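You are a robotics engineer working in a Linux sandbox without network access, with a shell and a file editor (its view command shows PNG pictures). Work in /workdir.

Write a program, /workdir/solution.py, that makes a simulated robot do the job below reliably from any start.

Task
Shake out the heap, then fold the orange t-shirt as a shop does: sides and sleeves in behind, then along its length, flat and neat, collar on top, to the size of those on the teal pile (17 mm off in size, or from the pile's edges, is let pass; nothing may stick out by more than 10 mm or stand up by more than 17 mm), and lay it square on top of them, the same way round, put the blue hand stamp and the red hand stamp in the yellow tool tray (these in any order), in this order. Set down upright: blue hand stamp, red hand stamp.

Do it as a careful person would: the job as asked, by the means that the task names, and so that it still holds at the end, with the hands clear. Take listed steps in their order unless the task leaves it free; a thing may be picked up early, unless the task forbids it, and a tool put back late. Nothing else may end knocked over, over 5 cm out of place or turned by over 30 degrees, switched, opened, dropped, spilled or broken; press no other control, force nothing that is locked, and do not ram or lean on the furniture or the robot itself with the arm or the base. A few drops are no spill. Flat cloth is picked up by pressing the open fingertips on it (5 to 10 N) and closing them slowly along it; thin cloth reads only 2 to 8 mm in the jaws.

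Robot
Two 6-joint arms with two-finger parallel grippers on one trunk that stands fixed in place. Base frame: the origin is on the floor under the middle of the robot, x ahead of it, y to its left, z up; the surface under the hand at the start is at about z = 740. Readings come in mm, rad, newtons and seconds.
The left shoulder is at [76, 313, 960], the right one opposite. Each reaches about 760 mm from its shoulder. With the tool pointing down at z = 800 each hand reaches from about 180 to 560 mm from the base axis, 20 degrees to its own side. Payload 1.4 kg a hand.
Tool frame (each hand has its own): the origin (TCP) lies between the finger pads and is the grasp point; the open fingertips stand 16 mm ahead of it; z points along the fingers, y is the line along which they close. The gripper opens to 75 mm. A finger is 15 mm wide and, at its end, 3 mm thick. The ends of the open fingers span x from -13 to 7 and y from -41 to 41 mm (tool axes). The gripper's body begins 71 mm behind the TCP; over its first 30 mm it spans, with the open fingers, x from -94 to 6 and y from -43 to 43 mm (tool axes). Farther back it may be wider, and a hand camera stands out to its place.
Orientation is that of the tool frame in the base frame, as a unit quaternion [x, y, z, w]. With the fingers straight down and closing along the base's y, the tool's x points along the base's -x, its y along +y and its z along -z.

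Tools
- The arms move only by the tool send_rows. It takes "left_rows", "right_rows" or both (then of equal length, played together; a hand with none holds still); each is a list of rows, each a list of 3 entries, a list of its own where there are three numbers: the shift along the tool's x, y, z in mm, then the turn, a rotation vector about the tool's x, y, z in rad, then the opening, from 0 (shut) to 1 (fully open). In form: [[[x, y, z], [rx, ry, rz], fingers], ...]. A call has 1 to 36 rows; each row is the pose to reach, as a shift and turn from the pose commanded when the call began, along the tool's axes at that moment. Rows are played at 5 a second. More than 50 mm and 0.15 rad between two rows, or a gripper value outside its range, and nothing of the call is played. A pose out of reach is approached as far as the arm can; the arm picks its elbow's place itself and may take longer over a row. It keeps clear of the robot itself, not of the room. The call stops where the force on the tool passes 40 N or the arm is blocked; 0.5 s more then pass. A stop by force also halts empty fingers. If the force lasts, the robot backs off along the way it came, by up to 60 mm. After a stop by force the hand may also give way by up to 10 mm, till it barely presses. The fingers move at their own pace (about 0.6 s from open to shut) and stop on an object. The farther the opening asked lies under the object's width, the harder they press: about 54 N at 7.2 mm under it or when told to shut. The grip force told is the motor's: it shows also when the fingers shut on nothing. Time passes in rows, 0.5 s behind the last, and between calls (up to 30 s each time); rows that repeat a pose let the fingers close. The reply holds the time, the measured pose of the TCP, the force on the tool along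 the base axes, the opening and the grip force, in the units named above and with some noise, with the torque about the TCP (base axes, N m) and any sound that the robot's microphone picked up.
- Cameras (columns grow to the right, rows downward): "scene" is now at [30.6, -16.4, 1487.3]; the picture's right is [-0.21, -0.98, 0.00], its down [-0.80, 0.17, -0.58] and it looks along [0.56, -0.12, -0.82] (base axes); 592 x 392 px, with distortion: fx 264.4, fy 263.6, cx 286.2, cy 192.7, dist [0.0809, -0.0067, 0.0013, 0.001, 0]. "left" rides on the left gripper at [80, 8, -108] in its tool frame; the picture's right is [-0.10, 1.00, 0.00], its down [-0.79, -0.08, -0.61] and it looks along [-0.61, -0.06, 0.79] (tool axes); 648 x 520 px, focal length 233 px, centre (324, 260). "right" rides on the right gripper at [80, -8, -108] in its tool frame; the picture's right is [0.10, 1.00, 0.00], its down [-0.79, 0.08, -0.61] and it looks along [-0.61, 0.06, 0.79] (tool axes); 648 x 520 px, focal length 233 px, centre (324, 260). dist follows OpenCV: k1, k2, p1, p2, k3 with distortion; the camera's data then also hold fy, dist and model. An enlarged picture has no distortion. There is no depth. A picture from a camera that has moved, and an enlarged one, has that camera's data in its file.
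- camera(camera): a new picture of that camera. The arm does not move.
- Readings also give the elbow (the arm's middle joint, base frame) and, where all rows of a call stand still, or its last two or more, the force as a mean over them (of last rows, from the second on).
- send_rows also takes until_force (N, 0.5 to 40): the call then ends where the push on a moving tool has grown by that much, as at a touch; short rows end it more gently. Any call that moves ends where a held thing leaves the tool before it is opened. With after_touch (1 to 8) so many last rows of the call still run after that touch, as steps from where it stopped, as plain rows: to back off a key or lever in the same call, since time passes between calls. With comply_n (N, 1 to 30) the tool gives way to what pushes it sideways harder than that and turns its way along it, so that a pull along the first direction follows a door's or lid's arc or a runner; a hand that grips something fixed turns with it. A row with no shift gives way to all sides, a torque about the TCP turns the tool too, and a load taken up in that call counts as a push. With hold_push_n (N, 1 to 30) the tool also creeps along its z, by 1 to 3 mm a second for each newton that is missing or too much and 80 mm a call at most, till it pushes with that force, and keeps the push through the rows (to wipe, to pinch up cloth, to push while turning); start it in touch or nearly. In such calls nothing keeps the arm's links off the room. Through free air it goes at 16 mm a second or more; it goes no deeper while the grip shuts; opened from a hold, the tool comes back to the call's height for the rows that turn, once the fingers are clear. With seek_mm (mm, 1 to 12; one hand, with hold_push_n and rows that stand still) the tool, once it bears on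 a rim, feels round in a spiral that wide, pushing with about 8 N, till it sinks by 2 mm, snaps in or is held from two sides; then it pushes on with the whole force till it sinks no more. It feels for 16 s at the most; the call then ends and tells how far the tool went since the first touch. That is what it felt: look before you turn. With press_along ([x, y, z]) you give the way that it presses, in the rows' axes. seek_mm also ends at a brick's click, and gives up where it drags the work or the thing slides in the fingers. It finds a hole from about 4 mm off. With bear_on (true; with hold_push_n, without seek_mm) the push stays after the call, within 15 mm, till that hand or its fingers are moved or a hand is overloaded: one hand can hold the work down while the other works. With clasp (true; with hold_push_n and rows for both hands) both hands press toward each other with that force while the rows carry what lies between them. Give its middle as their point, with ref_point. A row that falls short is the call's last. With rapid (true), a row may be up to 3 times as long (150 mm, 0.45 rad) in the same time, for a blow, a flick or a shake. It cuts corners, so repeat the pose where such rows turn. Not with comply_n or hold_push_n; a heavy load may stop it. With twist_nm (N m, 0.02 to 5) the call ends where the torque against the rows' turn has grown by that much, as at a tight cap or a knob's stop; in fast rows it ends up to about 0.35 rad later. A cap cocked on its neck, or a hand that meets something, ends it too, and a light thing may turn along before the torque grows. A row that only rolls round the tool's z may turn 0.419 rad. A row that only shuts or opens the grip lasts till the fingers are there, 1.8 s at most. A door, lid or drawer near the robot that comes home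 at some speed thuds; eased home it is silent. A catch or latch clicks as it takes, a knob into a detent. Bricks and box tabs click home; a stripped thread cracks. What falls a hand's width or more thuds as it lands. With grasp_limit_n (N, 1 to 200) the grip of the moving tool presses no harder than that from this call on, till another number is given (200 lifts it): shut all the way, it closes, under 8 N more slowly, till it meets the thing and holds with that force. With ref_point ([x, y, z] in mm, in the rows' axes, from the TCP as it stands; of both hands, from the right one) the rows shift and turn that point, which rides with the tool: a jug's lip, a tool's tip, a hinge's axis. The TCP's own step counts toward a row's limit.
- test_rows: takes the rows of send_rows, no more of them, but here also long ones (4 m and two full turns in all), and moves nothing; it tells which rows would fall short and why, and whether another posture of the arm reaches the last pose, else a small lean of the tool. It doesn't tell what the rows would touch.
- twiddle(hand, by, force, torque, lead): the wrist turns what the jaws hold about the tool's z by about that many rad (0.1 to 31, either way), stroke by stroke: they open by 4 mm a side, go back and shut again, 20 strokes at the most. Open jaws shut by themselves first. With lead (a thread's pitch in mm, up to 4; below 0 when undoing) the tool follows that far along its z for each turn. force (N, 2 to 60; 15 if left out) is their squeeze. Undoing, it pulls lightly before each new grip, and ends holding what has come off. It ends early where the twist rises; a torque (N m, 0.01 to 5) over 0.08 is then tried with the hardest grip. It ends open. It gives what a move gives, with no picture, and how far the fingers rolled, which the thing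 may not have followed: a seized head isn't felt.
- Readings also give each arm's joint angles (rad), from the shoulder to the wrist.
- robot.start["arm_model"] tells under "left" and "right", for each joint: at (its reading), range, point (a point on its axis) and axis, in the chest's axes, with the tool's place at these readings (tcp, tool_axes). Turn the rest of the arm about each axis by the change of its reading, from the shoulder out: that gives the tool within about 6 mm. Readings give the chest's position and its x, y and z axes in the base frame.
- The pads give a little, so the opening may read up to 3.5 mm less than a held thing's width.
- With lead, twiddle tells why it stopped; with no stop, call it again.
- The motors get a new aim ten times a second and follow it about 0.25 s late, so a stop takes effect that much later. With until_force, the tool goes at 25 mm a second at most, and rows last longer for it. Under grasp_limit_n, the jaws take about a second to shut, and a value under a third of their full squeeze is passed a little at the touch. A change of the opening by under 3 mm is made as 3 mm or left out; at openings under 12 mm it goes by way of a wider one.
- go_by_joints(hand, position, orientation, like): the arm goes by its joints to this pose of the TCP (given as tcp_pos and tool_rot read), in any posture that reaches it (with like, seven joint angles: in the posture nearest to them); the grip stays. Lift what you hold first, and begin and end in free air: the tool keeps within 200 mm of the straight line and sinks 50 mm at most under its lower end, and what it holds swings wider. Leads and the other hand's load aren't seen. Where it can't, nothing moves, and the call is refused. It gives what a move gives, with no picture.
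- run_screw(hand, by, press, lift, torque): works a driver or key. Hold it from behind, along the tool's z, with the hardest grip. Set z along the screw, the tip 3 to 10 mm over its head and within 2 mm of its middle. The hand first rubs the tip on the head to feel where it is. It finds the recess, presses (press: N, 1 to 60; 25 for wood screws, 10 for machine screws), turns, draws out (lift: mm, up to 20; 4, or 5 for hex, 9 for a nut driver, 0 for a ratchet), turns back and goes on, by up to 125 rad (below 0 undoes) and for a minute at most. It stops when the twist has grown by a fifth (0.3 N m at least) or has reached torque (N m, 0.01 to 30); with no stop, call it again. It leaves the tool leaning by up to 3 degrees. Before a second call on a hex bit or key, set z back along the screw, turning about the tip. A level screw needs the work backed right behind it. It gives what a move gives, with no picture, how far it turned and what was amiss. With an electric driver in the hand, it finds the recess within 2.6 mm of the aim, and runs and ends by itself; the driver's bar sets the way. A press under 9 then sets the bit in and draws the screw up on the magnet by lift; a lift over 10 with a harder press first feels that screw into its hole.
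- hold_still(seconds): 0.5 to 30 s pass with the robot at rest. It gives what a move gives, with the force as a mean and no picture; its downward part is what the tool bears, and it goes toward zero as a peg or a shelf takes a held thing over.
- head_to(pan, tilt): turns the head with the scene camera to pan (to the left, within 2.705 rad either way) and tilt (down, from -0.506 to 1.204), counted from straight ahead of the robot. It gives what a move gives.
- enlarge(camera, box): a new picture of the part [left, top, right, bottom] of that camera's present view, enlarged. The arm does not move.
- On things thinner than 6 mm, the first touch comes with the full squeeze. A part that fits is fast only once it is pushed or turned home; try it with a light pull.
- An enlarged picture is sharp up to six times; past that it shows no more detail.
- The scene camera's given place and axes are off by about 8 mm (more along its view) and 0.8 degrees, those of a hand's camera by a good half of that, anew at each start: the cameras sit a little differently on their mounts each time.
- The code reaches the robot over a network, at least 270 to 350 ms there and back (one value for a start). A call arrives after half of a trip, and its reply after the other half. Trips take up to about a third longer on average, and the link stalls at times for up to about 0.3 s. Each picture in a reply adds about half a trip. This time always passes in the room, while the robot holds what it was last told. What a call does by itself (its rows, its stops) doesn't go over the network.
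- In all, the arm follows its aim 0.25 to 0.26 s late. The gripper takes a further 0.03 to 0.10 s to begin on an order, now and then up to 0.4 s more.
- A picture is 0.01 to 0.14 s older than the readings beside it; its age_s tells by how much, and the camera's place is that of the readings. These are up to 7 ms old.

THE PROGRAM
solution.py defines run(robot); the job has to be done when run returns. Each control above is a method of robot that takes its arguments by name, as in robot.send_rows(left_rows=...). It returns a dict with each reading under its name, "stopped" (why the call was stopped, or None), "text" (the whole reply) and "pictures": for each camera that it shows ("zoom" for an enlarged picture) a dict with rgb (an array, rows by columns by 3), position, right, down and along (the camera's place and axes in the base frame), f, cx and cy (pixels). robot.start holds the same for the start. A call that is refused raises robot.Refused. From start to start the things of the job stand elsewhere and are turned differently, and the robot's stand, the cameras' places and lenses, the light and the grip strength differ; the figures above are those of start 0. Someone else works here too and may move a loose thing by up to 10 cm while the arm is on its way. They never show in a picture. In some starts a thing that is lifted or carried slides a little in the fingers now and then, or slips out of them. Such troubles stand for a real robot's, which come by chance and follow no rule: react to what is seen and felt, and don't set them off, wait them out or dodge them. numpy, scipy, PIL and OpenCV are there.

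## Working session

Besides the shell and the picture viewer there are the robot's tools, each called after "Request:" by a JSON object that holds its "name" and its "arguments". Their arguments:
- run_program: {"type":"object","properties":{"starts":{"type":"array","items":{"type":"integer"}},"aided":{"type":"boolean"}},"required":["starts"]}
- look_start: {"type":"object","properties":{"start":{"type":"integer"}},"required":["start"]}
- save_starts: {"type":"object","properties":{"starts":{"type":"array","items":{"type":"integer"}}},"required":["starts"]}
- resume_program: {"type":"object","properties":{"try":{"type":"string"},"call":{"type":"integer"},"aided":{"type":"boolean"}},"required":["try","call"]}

Start 0 reads:
time: 0.0
left_tcp_pos: [242.1, 486.0, 980.2]
left_tool_rot: [-0.003, 1.0, 0.005, 0.0]
left_wrist_force: [-1.3, 0.4, -0.2]
left_ft_torque: [0.0, 0.02, 0.05]
left_finger_gap: 75.0
left_finger_force: 0.1
left_joint angles: [-0.684, 0.073, 0.0, 1.749, 1.312, 1.578, -0.679]
left_elbow: [90.0, 325.1, 1223.0]
right_tcp_pos: [315.3, -107.8, 983.0]
right_tool_rot: [-0.002, 1.0, 0.006, 0.002]
right_wrist_force: [-1.1, 0.6, 0.0]
right_ft_torque: [0.03, -0.02, 0.01]
right_finger_gap: 75.0
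right_finger_force: 0.0
right_joint angles: [0.567, 0.314, 0.0, 1.449, 1.37, 1.562, 0.562]
right_elbow: [145.9, -246.0, 1210.9]
chest position: [-0.0, -0.1, 960.1]
chest axes: [[1.0, 0.0, 0.0], [0.0, 1.0, 0.0], [0.0, 0.0, 1.0]]
head pan, tilt: [-0.211, 0.956]
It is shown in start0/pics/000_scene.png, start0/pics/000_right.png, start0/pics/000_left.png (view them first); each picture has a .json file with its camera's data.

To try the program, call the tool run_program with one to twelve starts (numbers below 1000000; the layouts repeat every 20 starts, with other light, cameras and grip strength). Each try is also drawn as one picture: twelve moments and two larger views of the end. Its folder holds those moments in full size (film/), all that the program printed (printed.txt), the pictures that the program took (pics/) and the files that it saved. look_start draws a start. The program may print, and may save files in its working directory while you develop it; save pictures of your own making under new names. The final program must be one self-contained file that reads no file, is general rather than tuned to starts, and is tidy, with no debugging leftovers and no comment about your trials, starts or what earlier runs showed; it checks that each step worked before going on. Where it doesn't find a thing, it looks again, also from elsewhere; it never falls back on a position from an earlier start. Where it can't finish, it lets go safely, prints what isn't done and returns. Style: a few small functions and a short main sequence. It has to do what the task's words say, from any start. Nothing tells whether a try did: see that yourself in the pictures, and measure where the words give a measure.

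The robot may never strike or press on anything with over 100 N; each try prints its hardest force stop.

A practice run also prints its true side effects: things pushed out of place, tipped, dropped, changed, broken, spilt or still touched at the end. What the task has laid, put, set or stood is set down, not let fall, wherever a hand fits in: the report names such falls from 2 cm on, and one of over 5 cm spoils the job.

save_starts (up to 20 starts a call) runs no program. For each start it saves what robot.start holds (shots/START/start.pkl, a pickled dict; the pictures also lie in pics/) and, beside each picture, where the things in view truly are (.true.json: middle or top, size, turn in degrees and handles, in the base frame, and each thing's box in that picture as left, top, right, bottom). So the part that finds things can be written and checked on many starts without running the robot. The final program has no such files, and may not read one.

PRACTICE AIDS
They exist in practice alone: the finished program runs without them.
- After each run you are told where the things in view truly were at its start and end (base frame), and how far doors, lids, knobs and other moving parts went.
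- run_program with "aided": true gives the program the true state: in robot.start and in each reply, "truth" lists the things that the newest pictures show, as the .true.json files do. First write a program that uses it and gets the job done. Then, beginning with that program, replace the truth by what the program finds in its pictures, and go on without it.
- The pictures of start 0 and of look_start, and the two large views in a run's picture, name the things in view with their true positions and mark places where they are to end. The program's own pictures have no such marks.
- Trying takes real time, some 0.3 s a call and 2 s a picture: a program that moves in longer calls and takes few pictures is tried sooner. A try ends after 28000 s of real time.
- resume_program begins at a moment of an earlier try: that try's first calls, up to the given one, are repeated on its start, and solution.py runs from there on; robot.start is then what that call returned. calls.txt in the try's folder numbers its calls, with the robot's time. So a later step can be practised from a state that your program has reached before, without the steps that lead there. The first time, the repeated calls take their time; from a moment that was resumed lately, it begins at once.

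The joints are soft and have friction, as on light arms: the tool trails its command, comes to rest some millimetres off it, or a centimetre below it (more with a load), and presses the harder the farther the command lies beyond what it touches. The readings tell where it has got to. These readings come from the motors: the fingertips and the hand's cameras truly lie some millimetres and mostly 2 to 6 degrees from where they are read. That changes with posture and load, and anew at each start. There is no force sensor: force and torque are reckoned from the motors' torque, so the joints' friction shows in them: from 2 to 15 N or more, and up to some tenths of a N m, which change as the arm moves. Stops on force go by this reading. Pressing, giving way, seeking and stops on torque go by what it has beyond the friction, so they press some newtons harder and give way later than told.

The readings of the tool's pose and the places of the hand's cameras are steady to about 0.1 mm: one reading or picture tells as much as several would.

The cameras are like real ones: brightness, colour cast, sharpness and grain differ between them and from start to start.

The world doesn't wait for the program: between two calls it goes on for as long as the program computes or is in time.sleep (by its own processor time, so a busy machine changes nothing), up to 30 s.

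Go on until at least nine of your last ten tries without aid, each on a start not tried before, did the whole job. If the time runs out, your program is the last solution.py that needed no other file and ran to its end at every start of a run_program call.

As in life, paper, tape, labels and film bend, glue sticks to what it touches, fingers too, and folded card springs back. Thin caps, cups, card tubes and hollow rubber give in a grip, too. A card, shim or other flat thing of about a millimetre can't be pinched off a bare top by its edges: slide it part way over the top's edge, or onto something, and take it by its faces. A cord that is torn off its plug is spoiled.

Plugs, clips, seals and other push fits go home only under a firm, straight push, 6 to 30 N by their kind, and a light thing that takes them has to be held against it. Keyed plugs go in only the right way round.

```bash
cd /workdir; ls -laR . | head -50; cat start0/pics/*.json; nproc; free -g; python3 -c "import numpy, scipy, cv2, PIL, sys; print(sys.version, numpy.__version__, scipy.__version__, cv2.__version__, PIL.__version__)"; pip list 2>/dev/null
```

```text
.:
total 16
drwxr-xr-x  4 agent agent 4096 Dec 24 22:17 .
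drwxr-xr-x 22 root  root  4096 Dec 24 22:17 ..
drwxr-xr-x  2 agent agent 4096 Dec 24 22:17 pics
drwxr-xr-x  3 agent agent 4096 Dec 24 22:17 start0

./pics:
total 8
drwxr-xr-x 2 agent agent 4096 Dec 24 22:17 .
drwxr-xr-x 4 agent agent 4096 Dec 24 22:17 ..

./start0:
total 12
drwxr-xr-x 3 agent agent 4096 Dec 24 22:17 .
drwxr-xr-x 4 agent agent 4096 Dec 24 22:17 ..
drwxr-xr-x 2 agent agent 4096 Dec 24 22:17 pics

./start0/pics:
total 1188
drwxr-xr-x 2 agent agent   4096 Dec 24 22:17 .
drwxr-xr-x 3 agent agent   4096 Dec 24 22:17 ..
-rw-r--r-- 1 agent agent    197 Jan  1  1970 000_left.json
-rw-r--r-- 1 agent agent 335020 Jan  1  1970 000_left.png
-rw-r--r-- 1 agent agent    196 Jan  1  1970 000_right.json
-rw-r--r-- 1 agent agent 510798 Jan  1  1970 000_right.png
-rw-r--r-- 1 agent agent    271 Jan  1  1970 000_scene.json
-rw-r--r-- 1 agent agent 346649 Jan  1  1970 000_scene.png
{"position": [162.1, 492.0, 1087.1], "right": [0.0914, 0.9958, 0.0086], "down": [0.7877, -0.0775, 0.6113], "along": [0.6093, -0.0491, -0.7914], "f": 232.9, "cx": 324.0, "cy": 260.0, "age_s": 0.035}{"position": [234.4, -118.6, 1090.4], "right": [-0.1013, 0.9947, 0.0117], "down": [0.7844, 0.0726, 0.616], "along": [0.6118, 0.0715, -0.7878], "f": 232.9, "cx": 324.0, "cy": 260.0, "age_s": 0.026}{"position": [30.6, -16.4, 1487.3], "right": [-0.21, -0.9777, 0.0], "down": [-0.7989, 0.1716, -0.5764], "along": [0.5636, -0.1211, -0.8171], "f": 264.4, "cx": 286.2, "cy": 192.7, "fy": 263.6, "dist": [0.0809, -0.0067, 0.0013, 0.001, 0], "model": "radial", "age_s": 0.047}2
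               total        used        free      shared  buff/cache   available
Mem:               3           0           3           0           0           3
Swap:              0           0           0
3.13.15 (main, Aug  5 2026, 12:25:43) [GCC 15.3.0] 2.3.5 1.16.1 4.12.0 12.3.0
```

View /workdir/start0/pics/000_scene.png

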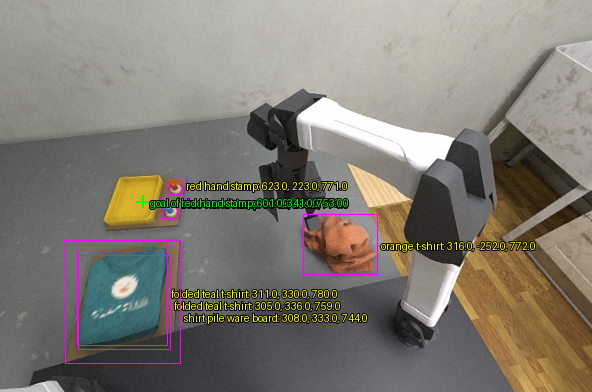

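View /workdir/start0/pics/000_right.png

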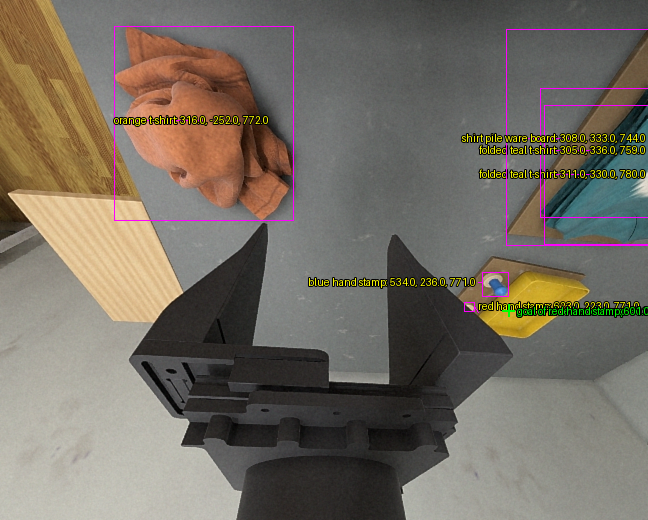

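View /workdir/start0/pics/000_left.png

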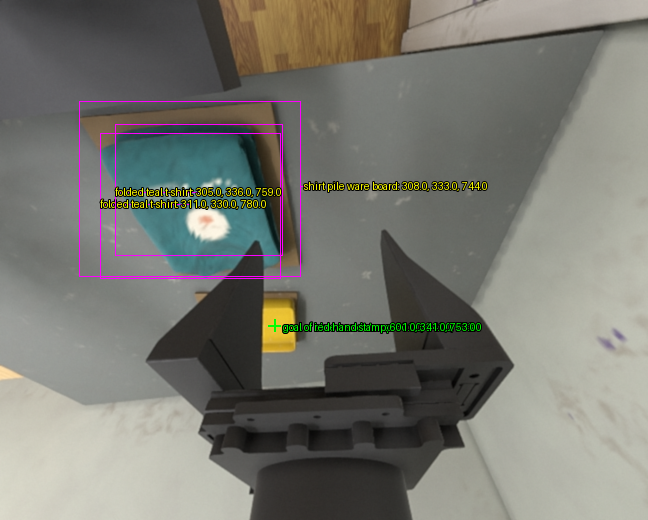

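Request:
{"name": "save_starts", "arguments": {"starts": [0,1,2,3,4,5,6,7,8,9,10,11,12,13,14,15,16,17,18,19]}}

```text
shots/0: start.pkl, pics/000_scene.true.json, pics/000_right.true.json, pics/000_left.true.json
shots/1: start.pkl, pics/000_scene.true.json, pics/000_right.true.json, pics/000_left.true.json
shots/2: start.pkl, pics/000_scene.true.json, pics/000_right.true.json, pics/000_left.true.json
shots/3: start.pkl, pics/000_scene.true.json, pics/000_right.true.json, pics/000_left.true.json
shots/4: start.pkl, pics/000_scene.true.json, pics/000_right.true.json, pics/000_left.true.json
shots/5: start.pkl, pics/000_scene.true.json, pics/000_right.true.json, pics/000_left.true.json
shots/6: start.pkl, pics/000_scene.true.json, pics/000_right.true.json, pics/000_left.true.json
shots/7: start.pkl, pics/000_scene.true.json, pics/000_right.true.json, pics/000_left.true.json
shots/8: start.pkl, pics/000_scene.true.json, pics/000_right.true.json, pics/000_left.true.json
shots/9: start.pkl, pics/000_scene.true.json, pics/000_right.true.json, pics/000_left.true.json
shots/10: start.pkl, pics/000_scene.true.json, pics/000_right.true.json, pics/000_left.true.json
shots/11: start.pkl, pics/000_scene.true.json, pics/000_right.true.json, pics/000_left.true.json
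shots/12: start.pkl, pics/000_scene.true.json, pics/000_right.true.json, pics/000_left.true.json
shots/13: start.pkl, pics/000_scene.true.json, pics/000_right.true.json, pics/000_left.true.json
shots/14: start.pkl, pics/000_scene.true.json, pics/000_right.true.json, pics/000_left.true.json
shots/15: start.pkl, pics/000_scene.true.json, pics/000_right.true.json, pics/000_left.true.json
shots/16: start.pkl, pics/000_scene.true.json, pics/000_right.true.json, pics/000_left.true.json
shots/17: start.pkl, pics/000_scene.true.json, pics/000_right.true.json, pics/000_left.true.json
shots/18: start.pkl, pics/000_scene.true.json, pics/000_right.true.json, pics/000_left.true.json
shots/19: start.pkl, pics/000_scene.true.json, pics/000_right.true.json, pics/000_left.true.json
```

Request:
{"name": "look_start", "arguments": {"start": 1}}

```text
time: 0.0
left_tcp_pos: [235.4, 494.0, 981.5]
left_tool_rot: [-0.002, 1.0, 0.005, -0.007]
left_wrist_force: [-0.9, 0.5, 0.3]
left_ft_torque: [0.04, 0.04, -0.01]
left_finger_gap: 74.9
left_finger_force: 0.1
left_joint angles: [-0.716, 0.082, 0.0, 1.737, 1.326, 1.587, -0.712]
left_elbow: [92.2, 327.0, 1222.9]
right_tcp_pos: [264.4, -76.8, 982.5]
right_tool_rot: [-0.002, 1.0, 0.003, 0.007]
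right_wrist_force: [-0.1, 0.5, -0.7]
right_ft_torque: [0.01, -0.03, -0.02]
right_finger_gap: 74.9
right_finger_force: 0.0
right_joint angles: [0.735, 0.223, 0.0, 1.562, 1.342, 1.576, 0.731]
right_elbow: [118.0, -247.0, 1216.9]
chest position: [0.1, 0.2, 959.9]
chest axes: [[1.0, 0.0, 0.0], [0.0, 1.0, 0.0], [0.0, 0.0, 1.0]]
head pan, tilt: [0.01, 1.068]
pictures: runs/002_start1/pics/000_scene.png, runs/002_start1/pics/000_right.png, runs/002_start1/pics/000_left.png
```

```bash
cd /workdir; ls -R runs shots/0; python3 - <<'E'
import pickle, json
s=pickle.load(open('shots/0/start.pkl','rb'))
for k,v in s.items():
    if k=='pictures':
        for c,p in v.items(): print(c,{a:(b if a!='rgb' else b.shape) for a,b in p.items()})
    else: print(k,repr(v))
for c in ['scene','left','right']:
    print(open(f'shots/0/pics/000_{c}.true.json').read())
E
```

```text
runs:
002_start1

runs/002_start1:
pics

runs/002_start1/pics:
000_left.json
000_left.png
000_right.json
000_right.png
000_scene.json
000_scene.png

shots/0:
pics
start.pkl

shots/0/pics:
000_left.json
000_left.png
000_left.true.json
000_right.json
000_right.png
000_right.true.json
000_scene.json
000_scene.png
000_scene.true.json
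stopped None
text 'time: 0.0\nleft_tcp_pos: [242.1, 486.0, 980.2]\nleft_tool_rot: [-0.003, 1.0, 0.005, 0.0]\nleft_wrist_force: [-1.3, 0.4, -0.2]\nleft_ft_torque: [0.0, 0.02, 0.05]\nleft_finger_gap: 75.0\nleft_finger_force: 0.1\nleft_joint angles: [-0.684, 0.073, 0.0, 1.749, 1.312, 1.578, -0.679]\nleft_elbow: [90.0, 325.1, 1223.0]\nright_tcp_pos: [315.3, -107.8, 983.0]\nright_tool_rot: [-0.002, 1.0, 0.006, 0.002]\nright_wrist_force: [-1.1, 0.6, 0.0]\nright_ft_torque: [0.03, -0.02, 0.01]\nright_finger_gap: 75.0\nright_finger_force: 0.0\nright_joint angles: [0.567, 0.314, 0.0, 1.449, 1.37, 1.562, 0.562]\nright_elbow: [145.9, -246.0, 1210.9]\nchest position: [-0.0, -0.1, 960.1]\nchest axes: [[1.0, 0.0, 0.0], [0.0, 1.0, 0.0], [0.0, 0.0, 1.0]]\nhead pan, tilt: [-0.211, 0.956]'
time 0.0
left_tcp_pos [242.1, 486.0, 980.2]
left_tool_rot [-0.003, 1.0, 0.005, 0.0]
left_wrist_force [-1.3, 0.4, -0.2]
left_ft_torque [0.0, 0.02, 0.05]
left_finger_gap 75.0
left_finger_force 0.1
left_joint angles [-0.684, 0.073, 0.0, 1.749, 1.312, 1.578, -0.679]
left_elbow [90.0, 325.1, 1223.0]
right_tcp_pos [315.3, -107.8, 983.0]
right_tool_rot [-0.002, 1.0, 0.006, 0.002]
right_wrist_force [-1.1, 0.6, 0.0]
right_ft_torque [0.03, -0.02, 0.01]
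right_finger_gap 75.0
right_finger_force 0.0
right_joint angles [0.567, 0.314, 0.0, 1.449, 1.37, 1.562, 0.562]
right_elbow [145.9, -246.0, 1210.9]
chest position [-0.0, -0.1, 960.1]
chest axes [[1.0, 0.0, 0.0], [0.0, 1.0, 0.0], [0.0, 0.0, 1.0]]
head pan, tilt [-0.211, 0.956]
scene {'position': array([  30.6,  -16.4, 1487.3]), 'right': array([-0.21  , -0.9777,  0.    ]), 'down': array([-0.7989,  0.1716, -0.5764]), 'along': array([ 0.5636, -0.1211, -0.8171]), 'f': 264.4, 'cx': 286.2, 'cy': 192.7, 'fy': 263.6, 'dist': array([ 0.0809, -0.0067,  0.0013,  0.001 ,  0.    ]), 'model': 'radial', 'age_s': 0.047, 'rgb': (392, 592, 3)}
right {'position': array([ 234.4, -118.6, 1090.4]), 'right': array([-0.1013,  0.9947,  0.0117]), 'down': array([0.7844, 0.0726, 0.616 ]), 'along': array([ 0.6118,  0.0715, -0.7878]), 'f': 232.9, 'cx': 324.0, 'cy': 260.0, 'age_s': 0.026, 'rgb': (520, 648, 3)}
left {'position': array([ 162.1,  492. , 1087.1]), 'right': array([0.0914, 0.9958, 0.0086]), 'down': array([ 0.7877, -0.0775,  0.6113]), 'along': array([ 0.6093, -0.0491, -0.7914]), 'f': 232.9, 'cx': 324.0, 'cy': 260.0, 'age_s': 0.035, 'rgb': (520, 648, 3)}
arm_model {'left': {'at': [-0.68487, 0.0733, 0.0, 1.74934, 1.31336, 1.57865, -0.67876], 'range': [[-2.58309, 3.01942], [-1.53589, 2.05949], [0.0, 0.0], [0.03491, 3.05433], [-1.53589, 1.53589], [0.03491, 3.10669], [-2.05949, 2.05949]], 'point': [[60.0, 300.0, -40.9], [75.5, 312.6, 0.0], [75.5, 312.6, 0.0], [90.5, 324.9, 263.3], [285.8, 484.4, 260.3], [316.7, 509.7, 186.6], [286.1, 485.0, 151.0]], 'axis': [[0.0, 0.0, -1.0], [-0.6326, 0.7745, 0.0], [0.0, 0.0, 0.0], [-0.6326, 0.7745, 0.0], [-0.6326, 0.7745, 0.0], [0.7745, 0.6326, 0.0056], [0.0006, -0.0096, 1.0]], 'slides': [False, False, False, False, False, False, False], 'tcp': [242.0, 486.0, 20.1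], 'tool_axes': [[-1.0, -0.0063, 0.0006], [-0.0062, 0.9999, 0.0096], [-0.0006, 0.0096, -1.0]]}, 'right': {'at': [0.56671, 0.31364, 0.0, 1.44845, 1.37008, 1.56155, 0.56252], 'range': [[-2.58309, 3.01942], [-1.53589, 2.05949], [0.0, 0.0], [0.03491, 3.05433], [-1.53589, 1.53589], [0.03491, 3.10669], [-2.05949, 2.05949]], 'point': [[60.0, -300.0, -40.9], [76.9, -289.2, 0.0], [76.9, -289.2, 0.0], [145.6, -245.5, 251.1], [358.1, -110.2, 263.4], [392.1, -88.7, 189.8], [358.8, -109.4, 154.1]], 'axis': [[0.0, 0.0, 1.0], [-0.5369, 0.8437, 0.0], [0.0, 0.0, 0.0], [-0.5369, 0.8437, 0.0], [-0.5369, 0.8437, 0.0], [-0.8436, -0.5368, -0.0095], [0.003, 0.0129, -0.9999]], 'slides': [False, False, False, False, False, False, False], 'tcp': [315.2, -107.9, 23.0], 'tool_axes': [[-1.0, -0.0042, -0.0031], [-0.0042, 0.9999, 0.0129], [0.003, 0.0129, -0.9999]]}}
{"time_s": 0.0, "things": [{"name": "orange t-shirt", "centre": [316.0, -252.0, 772.0], "corners": [[265.0, -353.0, 744.0], [433.0, -204.0, 748.0], [360.0, -154.0, 742.0], [216.0, -323.0, 744.0]], "top_z": 851.0, "own_corners": [[320.0, -331.0, 741.0], [311.0, -259.0, 741.0], [414.0, -203.0, 741.0], [239.0, -307.0, 741.0]], "lies_open": 0.2, "neck": [338.0, -168.0, 745.0], "box": [303, 214, 377, 274]}, {"name": "blue hand stamp", "centre": [534.0, 236.0, 771.0], "size": [34.0, 34.0, 45.0], "yaw": -99.0, "tilt": 0, "foot_top_z": [749.0, 794.0], "box": [163, 204, 177, 218]}, {"name": "tray", "top": [601.0, 341.0, 753.0], "size": [124.0, 164.0], "yaw": -99.0}, {"name": "red hand stamp", "centre": [623.0, 223.0, 771.0], "size": [34.0, 34.0, 45.0], "yaw": -99.0, "tilt": 0, "foot_top_z": [749.0, 794.0], "box": [169, 181, 182, 194]}, {"name": "folded teal t-shirt", "centre": [311.0, 330.0, 780.0], "size": [189.0, 229.0, 21.0], "yaw": -91.0, "tilt":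 0, "foot_top_z": [770.0, 790.0], "box": [77, 245, 167, 345]}, {"name": "folded teal t-shirt", "centre": [305.0, 336.0, 759.0], "size": [189.0, 229.0, 21.0], "yaw": -93.0, "tilt": 0, "foot_top_z": [749.0, 770.0], "box": [78, 255, 170, 349]}, {"name": "shirt pile ware board", "centre": [308.0, 333.0, 744.0], "size": [230.0, 260.0, 9.0], "yaw": -92.0, "tilt": 0, "foot_top_z": [740.0, 749.0], "box": [65, 240, 180, 363]}]}
{"time_s": 0.0, "things": [{"name": "orange t-shirt", "centre": [316.0, -252.0, 772.0], "corners": [[265.0, -353.0, 744.0], [433.0, -204.0, 748.0], [360.0, -154.0, 742.0], [216.0, -323.0, 744.0]], "top_z": 851.0, "own_corners": [[320.0, -331.0, 741.0], [311.0, -259.0, 741.0], [414.0, -203.0, 741.0], [239.0, -307.0, 741.0]], "lies_open": 0.2, "neck": [338.0, -168.0, 745.0]}, {"name": "blue hand stamp", "centre": [534.0, 236.0, 771.0], "size": [34.0, 34.0, 45.0], "yaw": -99.0, "tilt": 0, "foot_top_z": [749.0, 794.0]}, {"name": "tray", "top": [601.0, 341.0, 753.0], "size": [124.0, 164.0], "yaw": -99.0}, {"name": "red hand stamp", "centre": [623.0, 223.0, 771.0], "size": [34.0, 34.0, 45.0], "yaw": -99.0, "tilt": 0, "foot_top_z": [749.0, 794.0]}, {"name": "folded teal t-shirt", "centre": [311.0, 330.0, 780.0], "size": [189.0, 229.0, 21.0], "yaw": -91.0, "tilt": 0, "foot_top_z": [770.0, 790.0], "box": [100, 133, 280, 278]}, {"name": "folded teal t-shirt", "centre": [305.0, 336.0, 759.0], "size": [189.0, 229.0, 21.0], "yaw": -93.0, "tilt": 0, "foot_top_z": [749.0, 770.0], "box": [115, 124, 282, 255]}, {"name": "shirt pile ware board", "centre": [308.0, 333.0, 744.0], "size": [230.0, 260.0, 9.0], "yaw": -92.0, "tilt": 0, "foot_top_z": [740.0, 749.0], "box": [79, 101, 300, 276]}]}
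{"time_s": 0.0, "things": [{"name": "orange t-shirt", "centre": [316.0, -252.0, 772.0], "corners": [[265.0, -353.0, 744.0], [433.0, -204.0, 748.0], [360.0, -154.0, 742.0], [216.0, -323.0, 744.0]], "top_z": 851.0, "own_corners": [[320.0, -331.0, 741.0], [311.0, -259.0, 741.0], [414.0, -203.0, 741.0], [239.0, -307.0, 741.0]], "lies_open": 0.2, "neck": [338.0, -168.0, 745.0], "box": [114, 26, 293, 220]}, {"name": "blue hand stamp", "centre": [534.0, 236.0, 771.0], "size": [34.0, 34.0, 45.0], "yaw": -99.0, "tilt": 0, "foot_top_z": [749.0, 794.0], "box": [482, 272, 508, 296]}, {"name": "tray", "top": [601.0, 341.0, 753.0], "size": [124.0, 164.0], "yaw": -99.0}, {"name": "red hand stamp", "centre": [623.0, 223.0, 771.0], "size": [34.0, 34.0, 45.0], "yaw": -99.0, "tilt": 0, "foot_top_z": [749.0, 794.0], "box": [464, 302, 474, 311]}, {"name": "folded teal t-shirt", "centre": [311.0, 330.0, 780.0], "size": [189.0, 229.0, 21.0], "yaw": -91.0, "tilt": 0, "foot_top_z": [770.0, 790.0], "box": [544, 105, 648, 244]}, {"name": "folded teal t-shirt", "centre": [305.0, 336.0, 759.0], "size": [189.0, 229.0, 21.0], "yaw": -93.0, "tilt": 0, "foot_top_z": [749.0, 770.0], "box": [540, 88, 648, 217]}, {"name": "shirt pile ware board", "centre": [308.0, 333.0, 744.0], "size": [230.0, 260.0, 9.0], "yaw": -92.0, "tilt": 0, "foot_top_z": [740.0, 749.0], "box": [506, 29, 648, 245]}]}
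```

```bash
cd /workdir; mkdir -p tmp; python3 - <<'E'
import pickle, json, numpy as np, cv2
for part in range(2):
    ims=[]
    for i in range(part*10,part*10+10):
        s=pickle.load(open(f'shots/{i}/start.pkl','rb'))
        im=s['pictures']['scene']['rgb'][...,::-1].copy()
        cv2.putText(im,str(i),(5,25),0,0.9,(0,0,255),2)
        ims.append(im)
    ims+= [ims[0]*0]*2
    cv2.imwrite(f'tmp/sheet{part}.png',np.vstack([np.hstack(ims[r*3:r*3+3]) for r in range(4)]))
E
```

```text
(no output)
```

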